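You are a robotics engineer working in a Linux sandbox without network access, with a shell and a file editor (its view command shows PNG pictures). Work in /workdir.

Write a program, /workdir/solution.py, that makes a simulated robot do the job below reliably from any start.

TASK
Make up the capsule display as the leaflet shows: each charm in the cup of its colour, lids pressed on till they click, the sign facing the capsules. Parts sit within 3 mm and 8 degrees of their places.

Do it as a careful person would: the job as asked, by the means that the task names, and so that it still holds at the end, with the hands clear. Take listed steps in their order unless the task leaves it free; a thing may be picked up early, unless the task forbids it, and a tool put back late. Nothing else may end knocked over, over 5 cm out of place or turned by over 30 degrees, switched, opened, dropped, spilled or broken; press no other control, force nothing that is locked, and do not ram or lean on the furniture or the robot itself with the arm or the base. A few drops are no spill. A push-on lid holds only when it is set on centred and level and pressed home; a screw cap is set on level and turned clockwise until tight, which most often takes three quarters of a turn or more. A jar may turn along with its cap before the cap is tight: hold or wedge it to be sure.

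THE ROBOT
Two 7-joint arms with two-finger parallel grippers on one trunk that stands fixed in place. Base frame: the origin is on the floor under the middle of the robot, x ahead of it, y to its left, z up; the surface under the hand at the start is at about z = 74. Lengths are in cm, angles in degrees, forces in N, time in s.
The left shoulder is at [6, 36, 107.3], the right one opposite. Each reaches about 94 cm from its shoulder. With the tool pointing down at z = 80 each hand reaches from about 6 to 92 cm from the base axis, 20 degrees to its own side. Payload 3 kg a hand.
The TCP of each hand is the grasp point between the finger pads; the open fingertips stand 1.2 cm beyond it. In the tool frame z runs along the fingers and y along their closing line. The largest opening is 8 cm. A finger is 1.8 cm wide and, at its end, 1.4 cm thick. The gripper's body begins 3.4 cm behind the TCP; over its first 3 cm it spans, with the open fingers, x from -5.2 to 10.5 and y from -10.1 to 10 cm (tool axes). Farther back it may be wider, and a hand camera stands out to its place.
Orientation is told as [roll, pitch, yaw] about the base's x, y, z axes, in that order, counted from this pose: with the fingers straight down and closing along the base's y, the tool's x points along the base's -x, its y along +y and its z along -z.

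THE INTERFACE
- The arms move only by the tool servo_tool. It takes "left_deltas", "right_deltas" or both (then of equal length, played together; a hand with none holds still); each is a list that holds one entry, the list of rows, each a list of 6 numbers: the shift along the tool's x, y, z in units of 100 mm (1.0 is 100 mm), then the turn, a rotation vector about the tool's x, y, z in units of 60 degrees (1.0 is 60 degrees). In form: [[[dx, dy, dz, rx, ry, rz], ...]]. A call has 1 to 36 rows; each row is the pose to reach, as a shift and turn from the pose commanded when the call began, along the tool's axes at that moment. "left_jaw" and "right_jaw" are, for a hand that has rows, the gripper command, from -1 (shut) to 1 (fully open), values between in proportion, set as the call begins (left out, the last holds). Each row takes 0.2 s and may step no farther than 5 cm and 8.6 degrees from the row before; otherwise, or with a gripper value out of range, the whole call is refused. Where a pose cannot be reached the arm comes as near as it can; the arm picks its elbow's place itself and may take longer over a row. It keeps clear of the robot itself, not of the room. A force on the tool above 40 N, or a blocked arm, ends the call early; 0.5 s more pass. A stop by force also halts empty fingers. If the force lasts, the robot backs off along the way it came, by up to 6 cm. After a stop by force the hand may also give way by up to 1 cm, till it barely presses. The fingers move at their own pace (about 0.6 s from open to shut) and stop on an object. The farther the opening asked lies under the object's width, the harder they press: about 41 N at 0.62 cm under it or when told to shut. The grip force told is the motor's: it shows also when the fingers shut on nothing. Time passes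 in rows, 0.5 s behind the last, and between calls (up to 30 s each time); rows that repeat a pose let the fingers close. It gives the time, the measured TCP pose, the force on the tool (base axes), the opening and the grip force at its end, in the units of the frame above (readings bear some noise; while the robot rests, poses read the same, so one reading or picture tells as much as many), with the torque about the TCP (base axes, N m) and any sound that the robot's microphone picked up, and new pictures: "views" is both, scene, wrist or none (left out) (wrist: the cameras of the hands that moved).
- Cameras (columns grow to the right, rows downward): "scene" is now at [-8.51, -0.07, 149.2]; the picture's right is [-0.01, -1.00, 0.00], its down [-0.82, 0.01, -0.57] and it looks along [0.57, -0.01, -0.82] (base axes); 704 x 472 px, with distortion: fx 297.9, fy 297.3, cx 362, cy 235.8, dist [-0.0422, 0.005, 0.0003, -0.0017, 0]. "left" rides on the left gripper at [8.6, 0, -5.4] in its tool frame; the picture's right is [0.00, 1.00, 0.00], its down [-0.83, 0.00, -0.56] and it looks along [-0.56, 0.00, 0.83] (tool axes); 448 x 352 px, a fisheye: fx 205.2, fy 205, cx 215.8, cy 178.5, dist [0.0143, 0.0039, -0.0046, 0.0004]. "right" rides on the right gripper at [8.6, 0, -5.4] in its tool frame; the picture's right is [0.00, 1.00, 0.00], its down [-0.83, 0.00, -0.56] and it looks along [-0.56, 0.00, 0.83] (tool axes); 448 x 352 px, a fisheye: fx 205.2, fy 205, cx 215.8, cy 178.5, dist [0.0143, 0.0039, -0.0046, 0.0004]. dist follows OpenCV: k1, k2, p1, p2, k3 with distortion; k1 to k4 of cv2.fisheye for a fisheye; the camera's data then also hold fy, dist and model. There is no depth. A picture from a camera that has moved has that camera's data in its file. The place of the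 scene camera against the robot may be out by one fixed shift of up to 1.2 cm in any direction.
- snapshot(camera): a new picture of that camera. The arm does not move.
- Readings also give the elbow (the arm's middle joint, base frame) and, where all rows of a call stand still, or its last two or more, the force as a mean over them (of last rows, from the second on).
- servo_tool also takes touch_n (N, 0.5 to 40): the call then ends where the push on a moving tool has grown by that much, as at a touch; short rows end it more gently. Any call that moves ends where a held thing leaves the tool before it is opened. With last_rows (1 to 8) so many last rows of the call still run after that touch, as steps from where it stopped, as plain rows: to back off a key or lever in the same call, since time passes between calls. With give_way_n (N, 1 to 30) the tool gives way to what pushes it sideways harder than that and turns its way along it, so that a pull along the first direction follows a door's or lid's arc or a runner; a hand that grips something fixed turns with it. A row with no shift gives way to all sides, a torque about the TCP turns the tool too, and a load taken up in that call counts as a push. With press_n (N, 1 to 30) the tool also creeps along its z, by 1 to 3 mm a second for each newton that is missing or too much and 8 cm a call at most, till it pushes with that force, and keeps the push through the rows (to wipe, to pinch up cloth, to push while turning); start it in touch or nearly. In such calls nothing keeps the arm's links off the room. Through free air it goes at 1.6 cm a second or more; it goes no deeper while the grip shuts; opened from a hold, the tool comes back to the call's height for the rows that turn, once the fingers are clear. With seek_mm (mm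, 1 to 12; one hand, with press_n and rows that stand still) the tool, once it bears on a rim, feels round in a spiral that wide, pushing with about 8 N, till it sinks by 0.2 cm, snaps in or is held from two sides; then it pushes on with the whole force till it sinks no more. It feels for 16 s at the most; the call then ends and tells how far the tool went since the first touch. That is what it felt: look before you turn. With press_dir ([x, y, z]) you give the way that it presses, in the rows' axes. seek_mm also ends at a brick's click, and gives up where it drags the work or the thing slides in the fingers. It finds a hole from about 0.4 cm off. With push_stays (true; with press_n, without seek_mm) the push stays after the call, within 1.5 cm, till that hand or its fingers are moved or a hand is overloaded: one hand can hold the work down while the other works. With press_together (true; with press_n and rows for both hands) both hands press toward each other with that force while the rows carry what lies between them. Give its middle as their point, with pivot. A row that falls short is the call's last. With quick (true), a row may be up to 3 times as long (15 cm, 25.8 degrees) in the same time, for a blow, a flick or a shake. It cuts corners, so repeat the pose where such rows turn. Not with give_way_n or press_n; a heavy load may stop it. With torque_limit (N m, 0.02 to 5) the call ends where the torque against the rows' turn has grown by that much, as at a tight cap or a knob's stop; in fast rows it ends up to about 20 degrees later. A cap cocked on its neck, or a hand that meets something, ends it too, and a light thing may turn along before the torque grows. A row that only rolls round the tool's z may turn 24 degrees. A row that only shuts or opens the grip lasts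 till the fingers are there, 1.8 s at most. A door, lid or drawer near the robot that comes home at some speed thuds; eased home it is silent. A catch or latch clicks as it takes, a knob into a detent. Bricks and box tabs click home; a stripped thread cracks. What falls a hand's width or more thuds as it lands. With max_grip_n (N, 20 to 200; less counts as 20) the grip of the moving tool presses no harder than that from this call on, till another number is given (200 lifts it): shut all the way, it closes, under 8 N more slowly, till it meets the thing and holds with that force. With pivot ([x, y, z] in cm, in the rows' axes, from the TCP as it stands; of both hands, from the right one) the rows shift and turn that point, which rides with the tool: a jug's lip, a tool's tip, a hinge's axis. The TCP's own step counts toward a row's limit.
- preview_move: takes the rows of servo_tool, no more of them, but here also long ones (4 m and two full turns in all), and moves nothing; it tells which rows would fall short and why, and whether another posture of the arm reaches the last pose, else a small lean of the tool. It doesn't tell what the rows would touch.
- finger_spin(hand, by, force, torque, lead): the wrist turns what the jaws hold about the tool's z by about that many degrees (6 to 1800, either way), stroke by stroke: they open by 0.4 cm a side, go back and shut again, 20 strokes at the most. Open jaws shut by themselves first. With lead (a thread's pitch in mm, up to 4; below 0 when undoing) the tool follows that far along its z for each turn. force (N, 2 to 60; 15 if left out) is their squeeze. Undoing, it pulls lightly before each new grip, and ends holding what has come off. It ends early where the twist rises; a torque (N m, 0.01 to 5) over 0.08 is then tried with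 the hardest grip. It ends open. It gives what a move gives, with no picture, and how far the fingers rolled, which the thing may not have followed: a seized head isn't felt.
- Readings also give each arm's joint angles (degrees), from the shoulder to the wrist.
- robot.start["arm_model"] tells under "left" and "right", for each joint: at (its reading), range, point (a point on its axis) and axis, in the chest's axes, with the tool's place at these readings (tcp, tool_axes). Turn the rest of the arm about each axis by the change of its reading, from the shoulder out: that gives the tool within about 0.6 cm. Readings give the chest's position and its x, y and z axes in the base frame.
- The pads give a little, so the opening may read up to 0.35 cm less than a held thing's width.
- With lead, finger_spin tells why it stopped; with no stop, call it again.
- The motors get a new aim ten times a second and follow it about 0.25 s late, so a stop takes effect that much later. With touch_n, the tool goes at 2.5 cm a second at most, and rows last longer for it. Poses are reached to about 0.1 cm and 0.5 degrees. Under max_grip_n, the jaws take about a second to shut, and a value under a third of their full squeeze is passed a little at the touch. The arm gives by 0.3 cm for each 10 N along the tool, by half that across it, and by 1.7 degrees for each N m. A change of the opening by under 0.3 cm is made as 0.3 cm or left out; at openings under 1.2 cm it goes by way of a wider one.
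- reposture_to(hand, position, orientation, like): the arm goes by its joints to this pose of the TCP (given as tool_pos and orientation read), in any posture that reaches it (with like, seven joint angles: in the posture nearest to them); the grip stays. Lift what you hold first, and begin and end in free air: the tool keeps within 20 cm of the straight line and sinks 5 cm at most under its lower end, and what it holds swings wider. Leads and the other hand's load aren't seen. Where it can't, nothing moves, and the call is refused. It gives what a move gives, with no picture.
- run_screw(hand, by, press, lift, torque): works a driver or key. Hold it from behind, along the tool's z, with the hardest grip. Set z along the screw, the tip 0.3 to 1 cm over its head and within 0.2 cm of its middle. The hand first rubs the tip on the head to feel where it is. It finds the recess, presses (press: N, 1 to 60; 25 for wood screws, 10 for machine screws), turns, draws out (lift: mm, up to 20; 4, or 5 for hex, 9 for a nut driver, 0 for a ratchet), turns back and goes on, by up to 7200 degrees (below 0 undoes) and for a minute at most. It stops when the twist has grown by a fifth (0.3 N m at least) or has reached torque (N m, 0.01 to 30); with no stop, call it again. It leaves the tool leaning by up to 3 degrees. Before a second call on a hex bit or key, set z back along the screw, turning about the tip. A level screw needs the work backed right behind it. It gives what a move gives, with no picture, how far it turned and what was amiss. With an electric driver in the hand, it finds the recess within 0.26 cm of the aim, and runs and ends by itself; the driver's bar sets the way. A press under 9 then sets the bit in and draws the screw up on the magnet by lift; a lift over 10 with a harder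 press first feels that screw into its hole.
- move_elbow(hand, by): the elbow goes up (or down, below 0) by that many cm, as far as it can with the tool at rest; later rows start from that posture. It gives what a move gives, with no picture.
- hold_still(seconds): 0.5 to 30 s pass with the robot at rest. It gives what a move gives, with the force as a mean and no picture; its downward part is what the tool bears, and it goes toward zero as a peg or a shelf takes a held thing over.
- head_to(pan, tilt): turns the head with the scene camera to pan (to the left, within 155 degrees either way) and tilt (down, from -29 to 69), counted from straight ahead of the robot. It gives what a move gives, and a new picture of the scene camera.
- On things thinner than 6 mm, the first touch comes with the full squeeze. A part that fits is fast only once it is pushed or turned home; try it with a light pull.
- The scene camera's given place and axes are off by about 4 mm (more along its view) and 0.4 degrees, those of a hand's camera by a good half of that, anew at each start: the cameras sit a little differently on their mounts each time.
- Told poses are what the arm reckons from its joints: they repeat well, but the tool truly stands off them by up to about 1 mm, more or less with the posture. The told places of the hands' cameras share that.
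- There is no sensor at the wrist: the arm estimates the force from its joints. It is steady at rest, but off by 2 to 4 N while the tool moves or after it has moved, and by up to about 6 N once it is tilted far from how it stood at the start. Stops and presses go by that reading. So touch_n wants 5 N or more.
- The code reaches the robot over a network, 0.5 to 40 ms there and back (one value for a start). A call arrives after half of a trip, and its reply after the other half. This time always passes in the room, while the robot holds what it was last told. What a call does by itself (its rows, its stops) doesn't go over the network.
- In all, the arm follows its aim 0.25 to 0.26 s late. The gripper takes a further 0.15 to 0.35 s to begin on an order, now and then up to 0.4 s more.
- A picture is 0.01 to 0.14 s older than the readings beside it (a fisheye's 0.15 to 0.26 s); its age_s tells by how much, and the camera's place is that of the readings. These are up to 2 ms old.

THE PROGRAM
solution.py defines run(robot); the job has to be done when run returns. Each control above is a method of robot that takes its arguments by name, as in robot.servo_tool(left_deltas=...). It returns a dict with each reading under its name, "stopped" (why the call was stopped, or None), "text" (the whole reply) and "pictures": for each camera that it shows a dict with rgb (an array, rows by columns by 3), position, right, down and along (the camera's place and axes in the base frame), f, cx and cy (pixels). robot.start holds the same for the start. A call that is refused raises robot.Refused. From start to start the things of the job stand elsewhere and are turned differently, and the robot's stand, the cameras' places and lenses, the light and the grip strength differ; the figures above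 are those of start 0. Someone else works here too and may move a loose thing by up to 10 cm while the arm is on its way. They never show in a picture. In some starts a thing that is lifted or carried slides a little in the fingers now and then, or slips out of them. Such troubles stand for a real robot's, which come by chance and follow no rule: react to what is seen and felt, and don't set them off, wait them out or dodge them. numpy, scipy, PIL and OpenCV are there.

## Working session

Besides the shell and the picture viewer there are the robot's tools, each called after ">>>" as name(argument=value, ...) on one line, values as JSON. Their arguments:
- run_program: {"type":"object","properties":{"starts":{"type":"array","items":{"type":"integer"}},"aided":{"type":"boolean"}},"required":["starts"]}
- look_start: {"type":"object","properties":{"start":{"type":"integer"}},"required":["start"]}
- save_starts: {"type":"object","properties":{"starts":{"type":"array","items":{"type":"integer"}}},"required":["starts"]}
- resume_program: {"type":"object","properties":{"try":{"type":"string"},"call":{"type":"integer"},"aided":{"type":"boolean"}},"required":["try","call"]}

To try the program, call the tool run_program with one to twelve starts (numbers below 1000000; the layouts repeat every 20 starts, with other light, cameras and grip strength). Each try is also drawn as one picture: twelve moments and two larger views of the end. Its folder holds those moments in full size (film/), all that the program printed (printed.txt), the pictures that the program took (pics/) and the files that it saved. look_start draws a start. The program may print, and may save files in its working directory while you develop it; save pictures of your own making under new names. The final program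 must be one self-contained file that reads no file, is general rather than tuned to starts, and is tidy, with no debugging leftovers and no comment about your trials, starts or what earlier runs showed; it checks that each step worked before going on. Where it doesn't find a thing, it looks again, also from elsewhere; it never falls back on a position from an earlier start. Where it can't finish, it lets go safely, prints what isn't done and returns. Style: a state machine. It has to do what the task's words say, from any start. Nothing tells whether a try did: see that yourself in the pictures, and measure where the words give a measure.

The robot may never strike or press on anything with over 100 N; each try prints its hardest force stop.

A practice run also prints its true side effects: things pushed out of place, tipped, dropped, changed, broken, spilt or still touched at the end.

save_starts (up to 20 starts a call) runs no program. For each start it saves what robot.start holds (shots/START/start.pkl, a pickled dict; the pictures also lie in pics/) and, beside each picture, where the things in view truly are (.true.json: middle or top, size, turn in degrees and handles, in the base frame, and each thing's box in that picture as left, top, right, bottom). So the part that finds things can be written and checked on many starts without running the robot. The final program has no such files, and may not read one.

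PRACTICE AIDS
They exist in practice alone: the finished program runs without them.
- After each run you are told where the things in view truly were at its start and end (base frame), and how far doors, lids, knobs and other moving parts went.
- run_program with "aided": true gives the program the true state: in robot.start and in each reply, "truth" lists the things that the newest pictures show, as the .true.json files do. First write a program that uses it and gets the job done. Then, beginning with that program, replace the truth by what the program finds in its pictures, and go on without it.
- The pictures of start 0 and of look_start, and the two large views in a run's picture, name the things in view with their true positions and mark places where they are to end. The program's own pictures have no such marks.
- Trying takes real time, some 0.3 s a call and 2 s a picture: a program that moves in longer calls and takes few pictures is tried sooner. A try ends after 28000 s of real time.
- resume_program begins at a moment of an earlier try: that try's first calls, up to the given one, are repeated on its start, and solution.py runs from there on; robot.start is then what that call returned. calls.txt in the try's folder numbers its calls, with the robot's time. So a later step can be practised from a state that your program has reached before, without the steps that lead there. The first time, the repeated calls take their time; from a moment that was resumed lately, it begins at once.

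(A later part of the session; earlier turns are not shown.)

```bash
cd /workdir; cat src/d1_plan.py src/d2_fit.py
```

```text
# ---------------------------------------------------------------------------- finding things
HUES = {"pink": (-25, 70), "yellow": (-97, -45), "blue": (110, 172), "green": (-142, -99), "teal": (178, 212)}


def coloured(tint, colour, strength):
    low, high = HUES[colour]
    hue = np.degrees(np.arctan2(tint[..., 1], tint[..., 0]))
    return ((hue - low) % 360 <= high - low) & (np.linalg.norm(tint, axis=-1) > strength)


class Plan:
    """A picture laid flat on a level plane, so that sizes and places read in centimetres."""
    CELL, SLANT = 0.25, 2.2

    def __init__(self, view, z):
        self.view, self.z = view, z
        span = self.SLANT * (view.pos[2] - z)
        self.corner, far = np.clip([view.pos[:2] - span, view.pos[:2] + span], *WORK_AREA)
        self.shape = tuple(np.maximum((far - self.corner) / self.CELL, 8).astype(int))
        self.xy = np.moveaxis(np.indices(self.shape), 0, -1) * self.CELL + self.corner
        points = raised(self.xy, z)
        pixels = view.project(points)
        self.slant = np.linalg.norm(self.xy - view.pos[:2], axis=-1) / (view.pos[2] - z)
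        self.seen = view.shows(points) & (self.slant < self.SLANT)
        self.tint = view.sample(view.tint, pixels)
        self.light = view.sample(view.rgb, pixels).max(-1).astype(np.float32)
        self.lit = self.seen & (self.light > 35)
        soft = cv2.GaussianBlur(self.tint, (0, 0), 1.0)
        self.greyness = -soft.sum(-1)
        self.table = self.lit & (np.linalg.norm(soft, axis=-1) < 0.065)
        self.white = self.lit & (self.greyness > 0.08) & (np.linalg.norm(soft, axis=-1) < 0.33)

    def having(self, colour, strength):
        return self.lit & coloured(self.tint, colour, strength)

    def at(self, layer, xy):
        cell = np.rint((xy - self.corner) / self.CELL).astype(int)
        cell = np.clip(cell, 0, np.array(self.shape) - 1)
        return layer[cell[..., 0], cell[..., 1]]

    def cast(self, corners):
        """The cells hidden behind the convex solid with these corners."""
        eye, mask = self.view.pos, np.zeros(self.shape, np.uint8)
        xy = eye[:2] + (corners[:, :2] - eye[:2]) * (eye[2] - self.z) / np.maximum(eye[2] - corners[:, 2:], 1.0)
        cv2.fillConvexPoly(mask, cv2.convexHull(np.rint((xy - self.corner) / self.CELL)[:, ::-1].astype(np.int32)), 1)
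        return mask > 0

    def blobs(self, mask, least):
        """The connected patches of a mask that cover at least this area."""
        count, labels, stats, _ = cv2.connectedComponentsWithStats(mask.astype(np.uint8))
        return [labels == k for k in range(1, count) if stats[k, cv2.CC_STAT_AREA] * self.CELL ** 2 >= least]

    def area(self, blob):
        return blob.sum() * self.CELL ** 2

    def grown(self, blob, by):
        return cv2.dilate(blob.astype(np.uint8), disc(by / self.CELL)) > 0

    def opened(self, mask, by):
        return cv2.morphologyEx(mask.astype(np.uint8), cv2.MORPH_OPEN, disc(by / self.CELL)) > 0

    def on_table(self, blob):
        """The share of a patch's surroundings that is bare table."""
        around = self.grown(blob, 2.0) & ~self.grown(blob, 0.8) & self.seen
        return self.table[around].mean() if around.any() else 0.0

    def whole(self, blob):
        return self.seen[self.grown(blob, 0.3)].all()

    def box(self, blob):
        """The middle, the long and the short side, and the yaw of the rectangle round a patch."""
        middle, sides, yaw = cv2.minAreaRect(self.xy[blob].astype(np.float32))
        return np.array(middle), max(sides), min(sides), yaw if sides[0] >= sides[1] else yaw + 90.0


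def spot_block(view):
    """The block's rough place and the line it lies along."""
    plan = Plan(view, BLOCK_Z - 0.6)
    wood = ndimage.binary_fill_holes(plan.having("yellow", 0.36))
    for blob in plan.blobs(plan.opened(wood, 4.0), 220):
        middle, length, width, yaw = plan.box(blob)
        if 26.5 < length < 33 and 9.5 < width < 16:
            return middle, yaw
    return None


def spot_leaflets(view, block_xy):
    """The leaflets behind the block, by the straight lines where their white faces meet the table."""
    plan = Plan(view, TABLE_Z)
    white, table = (cv2.GaussianBlur(m.astype(np.float32), (0, 0), 1.5) for m in (plan.white, plan.table))
    places = block_xy + grid(np.arange(5, 30, 0.4), np.arange(-25, 75, 0.8), 0)[:, :2]
    face, beside, yaws = np.linspace(-20, 20, 15), np.array([-24.0, -22.5, 22.5, 24.0]), np.arange(-106, -73, 2)

    def mean(layer, yaw, xs, y):
        return plan.at(layer, places[:, None] + turned(np.c_[xs, np.full(len(xs), y)], yaw)).mean(1)

    score = np.array([mean(white - table, yaw, face, 0.6) + mean(0.3 * table - white, yaw, face, -0.8)
                      + 0.3 * mean(table, yaw, beside, 0.6) for yaw in yaws])
    leaflets = []
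    while score.max() > 0.55:
        k, n = np.unravel_index(score.argmax(), score.shape)
        leaflets.append(Prism(places[n] + turned((0, LEAFLET_DEPTH / 2), yaws[k]), TABLE_Z + LEAFLET_H, yaws[k],
                              (LEAFLET_WIDTH / 2 + 1.0, LEAFLET_DEPTH / 2), rise=LEAFLET_RISE))
        score[:, np.abs(places[:, 1] - places[n, 1]) < LEAFLET_WIDTH] = 0
    return leaflets


def spot_trays(view):
    """Pale trays of other work that stand on the table."""
    plan, trays = Plan(view, TABLE_Z + 0.9), []
    for blob in plan.blobs(plan.opened(plan.white, 0.5), 100):
        middle, length, width, yaw = plan.box(blob)
        if length < 26 and plan.on_table(ndimage.binary_fill_holes(blob)) > 0.3:
            trays.append(Prism(middle, TABLE_Z + TRAY_H, yaw, (length / 2 + 0.4, width / 2 + 0.4)))
    return trays


def spot_sign(view, fixtures):
    """The sign's rough place and line: the upright card whose outline best covers a teal patch."""
    plan = Plan(view, TABLE_Z + 5.5)
    teal = plan.having("teal", 0.3) & ~covered(plan, [p for p in fixtures if p.rise])
    patches = [b & teal for b in plan.blobs(plan.grown(teal, 0.8), 15)]
    patches = [b for b in patches if plan.area(b) > 5 and plan.on_table(plan.grown(b, 0.8)) > 0.25]
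    if not patches:
        return None
    patch = max(patches, key=plan.area)
    face = np.zeros(plan.shape, np.uint8)
    cv2.fillConvexPoly(face, cv2.convexHull(np.argwhere(patch)[:, ::-1].astype(np.int32)), 1)
    best = 0.0, None
    for yaw in range(-180, 0, 4):
        xy = plan.xy[face > 0].mean(0)
        for _ in range(3):
            card = plan.cast(raised(xy + turned([(-5, 0), (5, 0)] * 2, yaw), TABLE_Z + np.repeat([1.6, 9.1], 2)))
            xy = xy + 0.9 * (plan.xy[face > 0].mean(0) - plan.xy[card].mean(0)) if card.any() else xy
        overlap = (card & (face > 0)).sum() / (card | (face > 0)).sum()
        if overlap > best[0]:
            best = overlap, Part("sign", "teal", xy, yaw)
    return best[1] if best[0] > 0.55 else None


def spot_parts(plan, fixtures):
    """Rough places of the cups, charms and lids that lie on the table apart from the fixtures."""
    parts, free = [], plan.lit & ~covered(plan, fixtures)
    for colour in COLOURS:
        for blob in plan.blobs(plan.having(colour, 0.24) & free, 1.0):
            blob = ndimage.binary_fill_holes(blob)
            size = plan.area(blob) / (1 + 0.65 * plan.slant[blob].mean())
            if 1.0 < size < 34 and plan.box(blob)[2] > 1.0 and plan.on_table(blob) > 0.35 and plan.whole(blob):
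                parts.append(Part("cup" if size > 9.5 else "charm", colour, plan.xy[blob].mean(0)))
    return parts + spot_lids(plan, free)


def spot_lids(plan, free):
    """Clear lids show as discs a little greyer and no darker than the table round them."""
    faint = free & (plan.greyness > 0.035) & (np.linalg.norm(plan.tint, axis=-1) < 0.3)
    cells = cv2.erode(faint.astype(np.uint8), disc(1.1 / plan.CELL)) > 0
    cells &= plan.grown(plan.table, 3.0)
    xy = plan.xy[cells][:, None]
    inside, ring = xy + np.vstack([circle(0.8, 6), circle(1.8, 12)]), xy + circle(3.4, 24)
    around = np.percentile(np.abs(plan.at(plan.greyness, ring)), 55, axis=1) if len(xy) else np.zeros(0)
    within = np.sort(plan.at(plan.greyness, inside), 1)[:, :9].mean(1)
    light = np.median(plan.at(plan.light, inside), 1) / np.median(plan.at(plan.light, ring) + 1, 1)
    score = (within - around) * (around < 0.04) * (light > 0.8) * (light < 1.25) * plan.at(plan.seen, inside).all(1)
    lids = []
    while len(score) and score.max() > 0.038:
        best = xy[score.argmax(), 0]
        near = np.linalg.norm(xy[:, 0] - best, axis=1)
        good = (near < 2.0) & (score > 0.6 * score.max())
        lids.append(Part("lid", None, xy[good, 0].mean(0)))
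        score[near < 4.2] = 0
    return lids


def covered(plan, prisms):
    """The cells of a plan where the picture shows one of these prisms instead."""
    return np.any([plan.cast(p.corners(0.4)) for p in prisms] + [np.zeros(plan.shape, bool)], 0)


# ---------------------------------------------------------------------------- measuring things
# Mixes of red, green and blue that are high on a thing and low beside it.
MIXES = {"pink": (1.0, -1.0, 0.0), "yellow": (0.7, 0.3, -0.9), "blue": (-1.0, 0.1, 0.8), "green": (-0.4, 1.0, -0.6),
         "teal": (-1.0, 0.7, 0.3), "clear": (-1.2, 3.0, -1.6), "dark": (-0.4, -0.4, -0.2), "bright": (0.4, 0.4, 0.2)}


class Solid:
    """A thing's shape as a stack of rings, and lines marked on it, in its own axes."""

    def __init__(self, rings, colour, marks=()):
        rings = np.array([0 * rings[0] + rings[0].mean(0), *rings, 0 * rings[-1] + rings[-1].mean(0)])
        self.rings, self.colour = rings, colour
        self.along = np.roll(rings, -1, 1) - rings
        self.middles = rings + self.along / 2
        self.normals = unit(np.cross(self.along[:-1] + self.along[1:], np.diff(self.middles, axis=0)))
        self.marks = [(line + (np.roll(line, -1, 0) - line) / 2, np.roll(line, -1, 0) - line, mix) for line, mix in marks]

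    def edges(self, eye):
        """The lines seen from the eye: their points, directions, outward sides and colour mix."""
        lines = [(points, along, np.cross(along, (0, 0, 1.0)), mix) for points, along, mix in self.marks]
        if self.colour:
            facing = np.sum(self.normals * (eye - self.middles[:-1]), -1) > 0
            rim = facing[:-1] != facing[1:]
            outward = self.normals[:-1] + self.normals[1:]
            lines.append((self.middles[1:-1][rim], self.along[1:-1][rim], outward[rim], self.colour))
        return lines


def stacked(outline, profile):
    return [raised(np.asarray(outline) * scale, z) for scale, z in profile]


def polygon(corners, spacing):
    """Evenly spaced points round a polygon."""
    corners = np.asarray(corners, float)
    return np.vstack([np.linspace(a, b, max(1, round(np.linalg.norm(b - a) / spacing)), endpoint=False)
                      for a, b in zip(corners, np.roll(corners, -1, 0))])


def rectangle(half, spacing):
    return polygon(np.array(half) * [(1, -1), (1, 1), (-1, 1), (-1, -1)], spacing)


def well_place(colour):
    return np.array([(COLOURS.index(colour) - 1.5) * WELL_PITCH, WELL_Y])


def block_solid(empty_wells=COLOURS, slot=True):
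    marks = [(raised(well_place(colour) + circle(WELL_R, 40), BLOCK_H), "dark") for colour in empty_wells]
    marks += [(raised(rectangle(SLOT_HALF, 0.3) + (0, SLOT_Y), BLOCK_H), "dark")] * slot
    return Solid(stacked(rectangle(BLOCK_HALF, 0.5), [(1, 0), (1, BLOCK_H)]), "yellow", marks)


def placed(points, pose):
    """Points of a thing in the base frame; a pose is x, y, z, roll, pitch and yaw."""
    return points @ attitude(pose).T + pose[:3]


def attitude(pose):
    return Rotation.from_euler("xyz", pose[3:], degrees=True).as_matrix()


def standing(xy, z, yaw=0.0):
    return np.array([xy[0], xy[1], z, 0.0, 0.0, yaw])


def trace(view, solid, pose, reach):
    """Search across each line of the solid for its edge in the picture."""
    found, steps = [], np.arange(-reach - 1.0, reach + 1.01, 0.5)
    eye = (view.pos - pose[:3]) @ attitude(pose)
    for points, along, outward, mix in solid.edges(eye):
        pixels = view.project(placed(points, pose))
        across = unit(view.project(placed(points + 0.01 * along, pose)) - pixels)[:, ::-1] * (1, -1)
        across *= np.sign(np.sum(across * (view.project(placed(points + 0.01 * outward, pose)) - pixels), 1))[:, None]
        shown = view.shows(placed(points, pose))
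        if not shown.any():
            continue
        points, pixels, across = points[shown], pixels[shown], across[shown]
        levels = view.sample(view.mix(mix), pixels[:, None] + steps[:, None] * across[:, None])
        fall = -ndimage.gaussian_filter1d(levels, max(1.4, reach / 3), axis=1, order=1, mode="nearest")
        rows = np.arange(len(points))
        peak = 2 + np.argmax(fall[:, 2:-2] * (1 - 0.4 * (steps[2:-2] / reach) ** 2), 1)
        before, top, after = fall[rows, peak - 1], fall[rows, peak], fall[rows, peak + 1]
        offset = steps[peak] + 0.5 * np.clip((after - before) / np.maximum(4 * top - 2 * before - 2 * after, 1e-6), -1, 1)
        weight = np.clip(top / max(np.percentile(top, 75), 1.0), 0.0, 1.0)
        found.append(np.c_[points, across, np.sum(pixels * across, 1) + offset, weight, top])
    return np.vstack(found) if found else np.zeros((0, 8))


def fit(views, solid, pose, free=(0, 1), reaches=(12, 6, 3, 2), mount=None):
    """Move a pose, and the camera's mount if given, till the solid's lines lie on the pictures' edges.

    Gives the pose and the share of the lines that then lie on a clear edge.
    """
    pose, free = np.array(pose, float), list(free)

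    def misses(values):
        pose[free] = values[:len(free)]
        if mount is not None:
            mount[:] = values[len(free):]
            for view in views:
                view.remount(mount)
        return np.concatenate([np.sum(view.project(placed(e[:, :3], pose)) * e[:, 3:5], 1) - e[:, 5]
                               for view, e in zip(views, edges)])

    def costs(values, scale):
        miss = misses(values) / scale
        pulls = [] if mount is None else 0.5 * values[len(free):] / MOUNT_SPREAD
        return np.r_[np.sign(miss) * np.sqrt(np.log1p(miss ** 2) * found[:, 6]), pulls]

    for reach in reaches:
        edges = [trace(view, solid, pose, reach) for view in views]
        found = np.vstack(edges)
        if len(found) < 12:
            return pose, 0.0
        start = pose[free] if mount is None else np.r_[pose[free], mount]
        miss = misses(least_squares(costs, start, args=(max(0.6, reach / 4),), x_scale="jac", max_nfev=12, ftol=1e-4).x)
    return pose, float(np.mean((np.abs(miss) < 0.9) & (found[:, 7] > 0.8)))


def best_pose(view, solid, pose, yaws, span, gap=0.12):
    """Of these yaws, and the places within span of the pose, the one where the solid's lines stand out most."""
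    shifts = grid(*[np.linspace(-span, span, 2 * round(span / gap) + 1)] * 2, 0.0)
    best = -np.inf, pose
    for yaw in yaws:
        trial, score = np.r_[pose[:5], yaw], 0.0
        for points, _, outward, mix in solid.edges((view.pos - pose[:3]) @ attitude(trial)):
            step = gap * unit(outward * (1, 1, 0))
            inside, outside = (view.sample(view.mix(mix), view.project(placed(p, trial) + shifts[:, None]))
                               for p in (points - step, points + step))
            score = score + np.cbrt(inside - outside).mean(1)
        if score.max() > best[0]:
            best = score.max(), trial + np.r_[shifts[score.argmax()], 0, 0, 0]
    return best[1]
```

```bash
cd /workdir; cat src/d3_shapes.py src/e_room.py src/f_arm.py
```

```text
def heart_outline():
    t = -np.linspace(0, 2 * np.pi, 64, endpoint=False)
    y = 13 * np.cos(t) - 5 * np.cos(2 * t) - 2 * np.cos(3 * t) - np.cos(4 * t)
    return 0.075 * np.c_[16 * np.sin(t) ** 3, y + 1.3]


def bear_outline():
    angle = np.arange(0, 360, 6.0)
    return heading(angle) * (1.0 + 0.38 * np.exp(-((np.abs(angle - 90) - 39) / 12.0) ** 2))[:, None]


def star_outline():
    return polygon(heading(90 + 36.0 * np.arange(10)) * np.tile([1.25, 0.58], 5)[:, None], 0.12)


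def dice_outline():
    return polygon(np.vstack([turned([(0.85, -0.57), (0.85, 0.57)], 90 * k) for k in range(4)]), 0.12)


BEVELLED = [(0.92, 0.0), (1.0, 0.12), (1.0, 1.18), (0.92, 1.3)]
CHARMS = {
    "pink": Solid(stacked(heart_outline(), BEVELLED), "pink"),
    "yellow": Solid(stacked(star_outline(), BEVELLED), "yellow"),
    "blue": Solid(stacked(dice_outline(), [(0.72, 0.0), (1.0, 0.28), (1.0, 1.42), (0.72, 1.7)]), "blue"),
    "green": Solid(stacked(bear_outline(), BEVELLED), "green"),
}
CUP_PROFILE = [(1.8, 0.0), (2.14, 0.4), (2.33, 1.1), (2.36, 2.1), (2.12, 2.62), (2.05, 2.7)]
CUPS = {colour: Solid(stacked(circle(1.0, 60), CUP_PROFILE), colour) for colour in COLOURS}
LID_PROFILE = [(2.35, 0.0), (2.38, 0.7), (2.2, 1.4), (1.85, 2.1), (1.0, 2.52), (0.3, 2.6)]
LID = Solid(stacked(circle(1.0, 60), LID_PROFILE), "clear")
LID_RING = Solid(stacked(circle(1.0, 60), LID_PROFILE), None, [(raised(circle(2.13, 60), 0.0), "dark")])
SIGN = Solid([np.insert(rectangle((SIGN_HALF[0], SIGN_H / 2), 0.25) + (0, SIGN_H / 2), 1, y, axis=1)
              for y in (SIGN_HALF[1], -SIGN_HALF[1])], "teal")
MOUTH = Solid(stacked(circle(1.0, 60), CUP_PROFILE), None, [(raised(circle(1.81, 60), CUP_H - 0.1), "dark")])
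EYELETS = {"yellow": (5, 1.31), "blue": (4, 1.07)}   # charms that only their eyelet gives a front: sides, its place


def measure_charm(view, colour, xy, z):
    """A charm's pose, its y towards the eyelet, and the quality of the fit."""
    pose = best_pose(view, CHARMS[colour], standing(xy, z), np.arange(0, 360, 9.0), 0.6)
    pose, quality = fit([view], CHARMS[colour], pose, (0, 1, 5), (4, 2))
    if colour in EYELETS:
        sides, place = EYELETS[colour]
        ring = raised((0, place) + 0.21 * heading(np.arange(0, 181, 15.0)), 0.7)
        poses = [pose + (0, 0, 0, 0, 0, 360.0 * k / sides) for k in range(sides)]
        gold = [-view.sample(view.tint, view.project(placed(ring, p)))[:, 1].mean() for p in poses]
        pose = poses[np.argmax(gold)]
    return pose, quality


# ---------------------------------------------------------------------------- clearance
@dataclass
class Prism:
    """An upright obstacle: a rectangle with rounded corners; with a rise, a ramp up along its y."""
    xy: np.ndarray
    top: float
    yaw: float = 0.0
    half: tuple = (0.0, 0.0)
    radius: float = 0.0
    rise: float = 0.0

    def distance(self, xy):
        beyond = np.abs(turned(np.asarray(xy) - self.xy, -self.yaw)) - self.half
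        return np.linalg.norm(np.maximum(beyond, 0), axis=-1) + np.minimum(beyond.max(-1), 0) - self.radius

    def corners(self, margin):
        half = np.array(self.half) + self.radius + margin
        xy = self.xy + turned(half * [(1, 1), (1, -1), (-1, -1), (-1, 1)], self.yaw)
        return np.vstack([raised(xy, TABLE_Z), raised(xy, self.top_at(xy, margin))])

    def height(self, xy, margin):
        return np.where(self.distance(xy) <= margin, self.top_at(xy, margin), TABLE_Z)

    def top_at(self, xy, margin):
        into = turned(xy - self.xy, -self.yaw)[..., 1] + self.half[1] + margin
        return np.minimum(self.top, TABLE_Z + self.rise * into) if self.rise else self.top


class Relief:
    """The height of the table and of what stands on it, everything widened by a margin."""
    CELL, CORNER, SHAPE = 0.2, np.array([0.0, -90.0]), np.array([600, 900])

    def __init__(self, prisms, margin):
        self.map = np.full(self.SHAPE, TABLE_Z, np.float32)
        for prism in prisms:
            span = np.hypot(*prism.half) + prism.radius + margin + self.CELL
            (i0, j0), (i1, j1) = self._cell(prism.xy - span), self._cell(prism.xy + span)
            xy = np.moveaxis(np.mgrid[i0:i1, j0:j1], 0, -1) * self.CELL + self.CORNER
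            self.map[i0:i1, j0:j1] = np.maximum(self.map[i0:i1, j0:j1], prism.height(xy, margin))

    def _cell(self, xy):
        return np.clip(np.rint((xy - self.CORNER) / self.CELL).astype(int), 0, self.SHAPE - 1)

    def at(self, xy):
        cell = self._cell(np.asarray(xy, float))
        return self.map[cell[..., 0], cell[..., 1]]

    def lowest(self, shape, xy, yaw):
        """The lowest height of the TCP at which a hand of this shape stays clear."""
        return (self.at(spread(shape, xy, yaw)) - shape[:, 2]).max(-1)


def spread(shape, xy, yaw):
    return np.asarray(xy, float)[..., None, :] + turned(shape[:, :2], np.asarray(yaw, float)[..., None])


def hand_shape(width, pitch=0.0):
    """Points on the underside of a hand at zero yaw, from its TCP."""
    half, across = width / 2, (-0.9, 0.0, 0.9)
    finger = np.vstack([grid(across, half + np.array([0.0, 0.7, 1.4]), TIP), grid(across, [half + 1.8], -0.9),
                        grid(across, [half + 2.2], -1.5), grid((-1.1, 0.0, 1.1), [half + 2.6], -2.0)])
    body = [grid(np.linspace(-2.2, 2.2, n), np.linspace(-10.2, 10.2, 18), z) for n, z in ((5, -3.4), (2, -7.0))]
    plug = [grid((-5.2, -4.1, -3.0), (-1.8, -0.6, 0.6, 1.8), z) for z in (-4.1, -7.0)]
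    camera = grid(np.linspace(3.0, 11.0, 8), (-1.8, -0.6, 0.6, 1.8), -4.4)
    wrist = [raised(circle(6.0, 16), z) for z in (-9.5, -15.0, -22.0)]
    return np.vstack([finger, finger * (1, -1, 1), *body, *plug, camera, *wrist]) @ tool_axes(0.0, pitch).T


def room_left(prisms, shape, xy, yaw, z):
    """The level distance, up to ROOM, between a hand and whatever reaches up to it."""
    points, level = spread(shape, xy, yaw), z + shape[:, 2] - 0.25
    room = np.full(points.shape[:-2], ROOM if level.min() > TABLE_Z - 0.15 else -1.0)
    for prism in prisms:
        low = level < prism.top
        if low.any() and prism.distance(xy).min() < 25.0:
            gap = prism.distance(points[..., low, :])
            if prism.rise:
                gap = np.maximum(gap, (level[low] - prism.top_at(points[..., low, :], 0.0)) / prism.rise)
            room = np.minimum(room, gap.min(-1))
    return room


# ---------------------------------------------------------------------------- the arms
class Arm:
    """One arm: its readings, the pose it was last told to take, and moves in the base frame."""

    def __init__(self, robot, side, readings):
        self.robot, self.side, self.readings = robot, side, readings
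        model = robot.start["arm_model"][side]
        chest = np.array(readings["chest position"], float)
        self.shoulder = (chest + np.array(model["point"][0]) @ np.array(readings["chest axes"]))[:2]
        self.handed = -np.sign(model["axis"][-1][2])
        self.wrist_range = np.sort(-self.handed * np.array(model["range"][-1], float))
        self.aim = self.pos, self.axes
        self.mount = np.zeros(6)
        self.calibrated = False
        self.home = np.array([38.0, math.copysign(53.0, self.shoulder[1])])

    def reading(self, name):
        return self.readings[f"{self.side}_{name}"]

    @property
    def pos(self):
        return np.array(self.reading("tool_pos"), float)

    @property
    def axes(self):
        return Rotation.from_euler("xyz", self.reading("orientation"), degrees=True).as_matrix() @ TOOL_DOWN

    @property
    def width(self):
        return float(self.reading("grip_width"))

    @property
    def yaw(self):
        """The yaw aimed at, counted on past a half turn as the wrist joint has it."""
        closing = self.aim[1][:, 1]
        yaw = math.degrees(math.atan2(-closing[0], closing[1]))
        by_joint = self.bearing(self.pos[:2]) - self.handed * self.reading("joint angles")[-1]
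        return float(by_joint + wrap(yaw - by_joint))

    @property
    def pitch(self):
        return math.degrees(math.asin(np.clip(self.aim[1][2, 0], -1, 1)))

    def bearing(self, xy):
        d = np.asarray(xy) - self.shoulder
        return np.degrees(np.arctan2(d[..., 1], d[..., 0]))

    def reaches(self, xy, spare=0.0):
        r = np.linalg.norm(np.asarray(xy) - self.shoulder, axis=-1)
        return (r >= REACH[0] + spare) & (r <= REACH[1] - spare)

    def turns_to(self, xy, yaw, spare=10.0):
        twist = yaw - self.bearing(xy)
        return (twist >= self.wrist_range[0] + spare) & (twist <= self.wrist_range[1] - spare)

    def yaws_like(self, xy, yaw):
        """The ways of the wrist to give the hand this yaw at this place."""
        return [y for y in wrap(yaw) + np.array([-360, 0, 360]) if self.reaches(xy) and self.turns_to(xy, y)]

    def follow(self, poses, step=4.5, turn=8.0, hold=0, width=None, **options):
        """Go through the poses (place, axes) on straight lines; tell why it stopped, if it did."""
        rows, (pos, axes) = [], self.aim
        for goal, goal_axes in poses:
            shift = np.asarray(goal, float) - pos
            twist = Rotation.from_matrix(goal_axes @ axes.T).as_rotvec(degrees=True)
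            count = max(1, math.ceil(max(np.linalg.norm(shift) / step, np.linalg.norm(twist) / turn) - 1e-6))
            rows += [(pos + shift * k / count, spin(twist * k / count) @ axes) for k in range(1, count + 1)]
            pos, axes = rows[-1]
        rows += rows[-1:] * hold
        if width is not None:
            options[f"{self.side}_jaw"] = float(np.clip(width / 4.0 - 1.0, -1.0, 1.0))
        for first in range(0, len(rows), 36):
            stopped = self._play(rows[first:first + 36], options)
            if stopped:
                return stopped
        return None

    def _play(self, rows, options):
        pos, axes = self.aim
        deltas = [[*(axes.T @ (p - pos) / 10.0), *(Rotation.from_matrix(axes.T @ a).as_rotvec(degrees=True) / 60.0)]
                  for p, a in rows]
        reply = self.robot.servo_tool(**{f"{self.side}_deltas": [np.array(deltas).tolist()]}, **options)
        self.readings.update(reply)
        self.aim = rows[-1]
        astray = (np.linalg.norm(self.aim[0] - self.pos) > 0.5
                  or Rotation.from_matrix(self.aim[1].T @ self.axes).magnitude() > math.radians(2))
        if reply["stopped"] or astray:
            self.aim = self.pos, self.axes
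        return reply["stopped"]

    def go(self, pos, axes=None, **options):
        return self.follow([(pos, self.aim[1] if axes is None else axes)], **options)

    def shift(self, by, **options):
        return self.go(self.aim[0] + by, **options)

    def stay(self, rows, **options):
        return self.follow([self.aim], hold=rows - 1, **options)

    def look(self):
        picture = self.robot.snapshot(camera=self.side)["pictures"][self.side]
        return View(picture, (self.pos, self.axes, self.width)).remount(self.mount)

    def way(self, corners, yaw, spacing):
        """Places and yaws at even steps along a broken line; the wrist turns evenly on the way."""
        corners = np.array([self.aim[0][:2], *corners])
        run = np.r_[0, np.cumsum(np.linalg.norm(np.diff(corners, axis=0), axis=1) + 1e-6)]
        share = np.linspace(0, 1, 2 + int(max(run[-1] / spacing, abs(yaw - self.yaw) / 7.0)))
        xy = np.column_stack([np.interp(share * run[-1], run, corners[:, k]) for k in (0, 1)])
        twists = np.array([self.yaw, yaw]) - self.bearing(corners[[0, -1]])
        return xy, self.bearing(xy) + np.interp(share, (0, 1), twists)

    def travel(self, corners, yaw, z, relief, shape, floor, spacing, pitch=0.0, **options):
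        """Rise, follow a broken line just above the relief but no lower than floor, and sink to z."""
        xy, yaws = self.way(corners, yaw, spacing)
        heights = ndimage.maximum_filter1d(np.maximum(relief.lowest(shape, xy, yaws) + CLEAR, floor), 3)
        heights = np.maximum(heights, np.minimum(np.linspace(self.aim[0][2], z, len(xy)), max(self.aim[0][2], z)))
        steps = np.arange(len(xy))
        heights = (heights - spacing * np.abs(steps[:, None] - steps)).max(1)
        pitches = np.linspace(self.pitch, pitch, len(xy))
        poses = [(raised(*place), tool_axes(*turn)) for place, turn in zip(zip(xy, heights), zip(yaws, pitches))]
        poses = poses[:1] + poses + poses[-1:] + [(raised(xy[-1], z), poses[-1][1])]
        return self.follow(poses, step=1.45 * spacing, hold=1, **options)
```

```bash
cd /workdir; cat src/g_bench.py src/h_grips.py
```

```text
# ---------------------------------------------------------------------------- what is known of the table
@dataclass(eq=False)
class Part:
    """A loose part, where it was last seen and by how much that may be out."""
    kind: str
    colour: str
    xy: np.ndarray
    yaw: float = 0.0
    z: float = TABLE_Z
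    doubt: float = 0.0

    @property
    def pose(self):
        return standing(self.xy, self.z, self.yaw)

    def prism(self):
        if self.kind == "sign":
            return Prism(self.xy, self.z + SIGN_H, self.yaw, SIGN_HALF, self.doubt + 0.15)
        radius, height = (1.3, 1.7) if self.kind == "charm" else (LID_R, CUP_H)
        return Prism(self.xy, self.z + height, radius=radius + self.doubt)

    def underside(self):
        """Points round the part's foot, in its own axes."""
        if self.kind == "sign":
            return grid(np.linspace(-5, 5, 9), [0.0], 0.0)
        return raised(np.vstack([circle(self.prism().radius - self.doubt, 12), [(0, 0)]]), 0.0)


class Bench:
    """The block, what is already in it, the loose parts and all that must not be touched."""

    def __init__(self):
        self.block = self.rest = self.top = None
        self.fixtures, self.loose, self.placed = [], [], set()

    def seat(self, kind, colour):
        """The pose in which a part is to end, z at its foot."""
        if kind == "sign":
            return standing(placed(np.array([0, SLOT_Y, 0]), self.block), SLOT_Z, self.block[5])
        return standing(placed(raised(well_place(colour), 0.0), self.block), SEAT_Z[kind], self.block[5])

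    def contents(self, but=None):
        """What is in the block, apart from the capsule of one colour."""
        seats = [(kind, colour, self.seat(kind, colour)) for kind, colour in sorted(self.placed) if colour != but]
        return [Part(kind, colour, pose[:2], pose[5], pose[2]).prism() for kind, colour, pose in seats]

    def furniture(self):
        block = [] if self.block is None else [Prism(self.block[:2], BLOCK_Z, self.block[5], BLOCK_HALF)]
        return self.fixtures + block + [self.rest] * (self.rest is not None)

    def prisms(self, without=None, but=None):
        return self.furniture() + self.contents(but) + [part.prism() for part in self.loose if part is not without]

    def find(self, kind, colour):
        """The loose parts that may be the one wanted, likeliest first."""
        parts = [part for part in self.loose if part.kind == kind and part.colour in (colour, None)]
        return sorted(parts, key=lambda part: part.doubt + np.linalg.norm(part.xy - self.block[:2]) / 15.0)

    def on_table(self, xy):
        return self.top[0].at(self.top[1], np.asarray(xy, float))

    def note_table(self, view):
        """Take the table's extent and the things of other work from a view of the head."""
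        plan = Plan(view, TABLE_Z)
        bare = plan.opened(plan.table & (plan.light > 0.72 * np.median(plan.light[plan.table])), 0.7)
        bare |= covered(plan, self.furniture()[len(self.fixtures):])
        top = ndimage.binary_fill_holes(max(plan.blobs(plan.grown(bare, 0.5), 1.0), key=plan.area))
        self.top = plan, ~plan.grown(~top, 4.0)
        self.fixtures = spot_leaflets(view, self.block[:2]) + spot_trays(view)

    def note_sign(self, view, doubt):
        if ("sign", "teal") in self.placed:
            return
        known = self.find("sign", "teal")
        sign = spot_sign(view, self.fixtures)
        if sign and not (known and np.linalg.norm(sign.xy - known[0].xy) < 2.5):
            sign.z, sign.doubt = TABLE_Z + REST_SEAT, doubt
            self.loose = [part for part in self.loose if part.kind != "sign"] + [sign]
            self.rest = Prism(sign.xy, TABLE_Z + REST_H, sign.yaw, REST_HALF, doubt)

    def note(self, view):
        """Bring the loose parts up to date: forget those whose place is bare, and add what shows."""
        self.note_sign(view, 0.8)
        plan = Plan(view, TABLE_Z + 1.1)
        bare = plan.table & (plan.greyness < 0.035)
        self.loose = [part for part in self.loose if part.kind == "sign"
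                      or not plan.at(bare, part.xy + np.vstack([circle(0.4, 6), circle(0.8 + part.doubt, 12)])).all()]
        signs = [part.prism() for part in self.find("sign", "teal")]
        for new in spot_parts(plan, self.furniture() + self.contents() + signs):
            new.doubt = 1.0 if view.tool is None else 0.2 + 0.5 * float(plan.at(plan.slant, new.xy))
            if np.linalg.norm(new.xy - self.block[:2]) > KIT_RADIUS:
                continue
            same = [old for old in self.loose if old.colour == new.colour and np.linalg.norm(old.xy - new.xy) < 2.8]
            if not any(old.doubt < new.doubt and np.linalg.norm(old.xy - new.xy) < 0.5 + new.doubt for old in same):
                self.loose = [old for old in self.loose if old not in same] + [new]


# ---------------------------------------------------------------------------- planning a pick and place
@dataclass(eq=False)
class Grip:
    """A way to hold a part from above: the hand's yaw and the TCP's place in the part's axes."""
    yaw: float
    xy: tuple
    height: float
    width: float
    force: float = 20.0
    penalty: float = 0.0
    pitch: float = 0.0
    play: float = 1.5

    def tcp(self, pose):
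        return raised(pose[:2] + turned(self.xy, pose[5]), pose[2] + self.height)

    def load(self, part):
        """The held part's underside, from the TCP of a hand at zero yaw."""
        points = part.underside() - raised(self.xy, self.height)
        return raised(turned(points[:, :2], -self.yaw), points[:, 2])


def sure_grips(kind, colour):
    """Grips in which a part lies square and at a known place."""
    if kind == "cup":
        return [Grip(yaw, (0, 0), 2.7, 4.7) for yaw in range(0, 360, 10)]
    if kind == "lid":
        return [Grip(yaw, (0, 0), 1.45, 4.7, 30.0) for yaw in range(0, 360, 10)]
    if kind == "sign":
        return [Grip(yaw, (0, 0), SIGN_H - 0.5, 0.3, 60.0, play=2.2) for yaw in (0, 180)]
    if colour == "blue":
        return [Grip(yaw, (0, 0), 2.1, 1.7) for yaw in range(0, 360, 90)]
    if colour == "yellow":
        return [Grip(yaw + flip, turned((0, 0.12), yaw), 1.9, 2.26) for yaw in range(0, 360, 72) for flip in (0, 180)]
    if colour == "pink":
        return [Grip(yaw, (0, -0.09), 1.9, 2.17) for yaw in (0, 180)]
    return [Grip(yaw, (0, 0.1), 1.9, 2.0) for yaw in (90, 270)]


def any_grips(kind, colour):
    """Also grips at any yaw and with the hand leant over, good enough to move a part out of a tight place."""
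    if kind == "sign":
        return sure_grips(kind, colour)
    height, width = {"cup": (2.7, 4.7), "lid": (1.75, 4.7), "charm": (1.75, 2.4)}[kind]
    return sure_grips(kind, colour) + [Grip(yaw, (0, 0), height, width, 20.0, 0.3 + abs(pitch) / 60.0, pitch, 1.1)
                                       for pitch in (0, -15, 18, 36) for yaw in range(0, 360, 10)]


@dataclass
class Stance:
    """One pose of a hand at a part, and how good it is."""
    grip: Grip
    yaw: float
    room: float
    merit: float


def stances(arm, pose, grips, prisms, play=None):
    found = []
    for grip in grips:
        tcp = grip.tcp(pose)
        yaws = arm.yaws_like(tcp[:2], pose[5] + grip.yaw)
        if yaws:
            shape = hand_shape(grip.width + (grip.play if play is None else play), grip.pitch)
            room = float(room_left(prisms, shape, tcp[:2], yaws[0], tcp[2]))
            strain = 0.03 * max(0.0, np.linalg.norm(tcp[:2] - arm.shoulder) - 62.0)
            found += [Stance(grip, yaw, room, -grip.penalty - strain - abs(yaw) / 900.0) for yaw in yaws]
    return found


@dataclass
class Move:
    arm: object
    pick: Stance
    put: Stance
    spot: np.ndarray = None     # where on the table the part is set down on the way, if it is

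    @property
    def room(self):
        return min(self.pick.room, self.put.room)

    @property
    def merit(self):
        return self.room + self.pick.merit + self.put.merit - abs(self.put.yaw - self.pick.yaw) / 500.0


def direct_moves(bench, arms, part, colour):
    seat, grips = bench.seat(part.kind, colour), sure_grips(part.kind, colour)
    if part.kind == "charm":
        seat[2] = WELL_Z + CUP_H + TIP - grips[0].height
    moves = []
    for arm in arms:
        picks = stances(arm, part.pose, grips, bench.prisms(without=part))
        puts = stances(arm, seat, grips, bench.prisms(without=part, but=colour), play=0.8)
        moves += [Move(arm, pick, put) for pick in picks for put in puts
                  if part.kind in ("cup", "lid") or pick.grip is put.grip]
    return moves


def staged_move(bench, arms, part, colour):
    """A move to a free spot of the table from which the part can go straight to its place."""
    prisms, seat = bench.prisms(without=part), bench.seat(part.kind, colour)
    picks = [(arm, pick) for arm in arms for pick in stances(arm, part.pose, any_grips(part.kind, colour), prisms)]
    if not picks:
        return None
    arm, pick = max(picks, key=lambda choice: choice[1].room + choice[1].merit)
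    spots = grid(np.arange(26, 76, 1.5), np.arange(-50, 50, 1.5), 0)[:, :2]
    spots = spots[bench.on_table(spots) & arm.reaches(spots, 3.0)
                  & np.any([other.reaches(spots, 3.0) for other in arms if other.reaches(seat[:2])], 0)]
    if not len(spots):
        return None
    free = np.min([p.distance(spots) / (8.0 if p.top < TABLE_Z + 3.0 else 13.0) for p in prisms], 0)
    moves = []
    for spot in spots[np.argsort(np.linalg.norm(spots - part.xy, axis=1) / 150.0 - np.minimum(free, 1.0))[:6]]:
        for turn in range(-90, 91, 30):
            pose = standing(spot, TABLE_Z, part.yaw + turn)
            moves += [Move(arm, pick, put, pose) for put in stances(arm, pose, [pick.grip], prisms)]
    return max(moves, key=lambda move: move.put.room + move.merit, default=None)


def plan_move(bench, arms, part, colour):
    direct = max(direct_moves(bench, arms, part, colour), key=lambda move: move.merit, default=None)
    if part.kind == "sign" or (direct and direct.room > 0.7):
        return direct
    staged = staged_move(bench, arms, part, colour)
    return direct if direct and (not staged or direct.room > staged.room - 0.3) else staged


def carrying_line(bench, arm, xy, yaw, shape, load, prisms):
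    """Corners of a short way that keeps a load low, over the table, and not over other things."""
    relief = Relief(prisms, 1.2)
    hazards = Relief([p for p in prisms if p.half != BLOCK_HALF], 1.5)
    start = arm.aim[0][:2]
    low, high = np.minimum(start, xy) - 14.0, np.maximum(start, xy) + 14.0

    def cost(via):
        places, yaws = arm.way([via, xy], yaw, 2.5)
        above = relief.lowest(shape, places, yaws) + load[0, 2] - TABLE_Z
        risky = (hazards.at(spread(load, places, yaws)) > TABLE_Z).mean(1) + 0.5 * ~bench.on_table(places)
        length = np.linalg.norm(np.diff(places, axis=0), axis=1).sum()
        return length * np.mean(1.0 + 0.4 * above + 20.0 * risky + 50.0 * ~arm.reaches(places, -1.0))

    vias = grid(np.arange(low[0], high[0], 3.5), np.arange(low[1], high[1], 3.5), 0)[:, :2]
    return [min([(start + xy) / 2, *vias], key=cost), xy], relief
```

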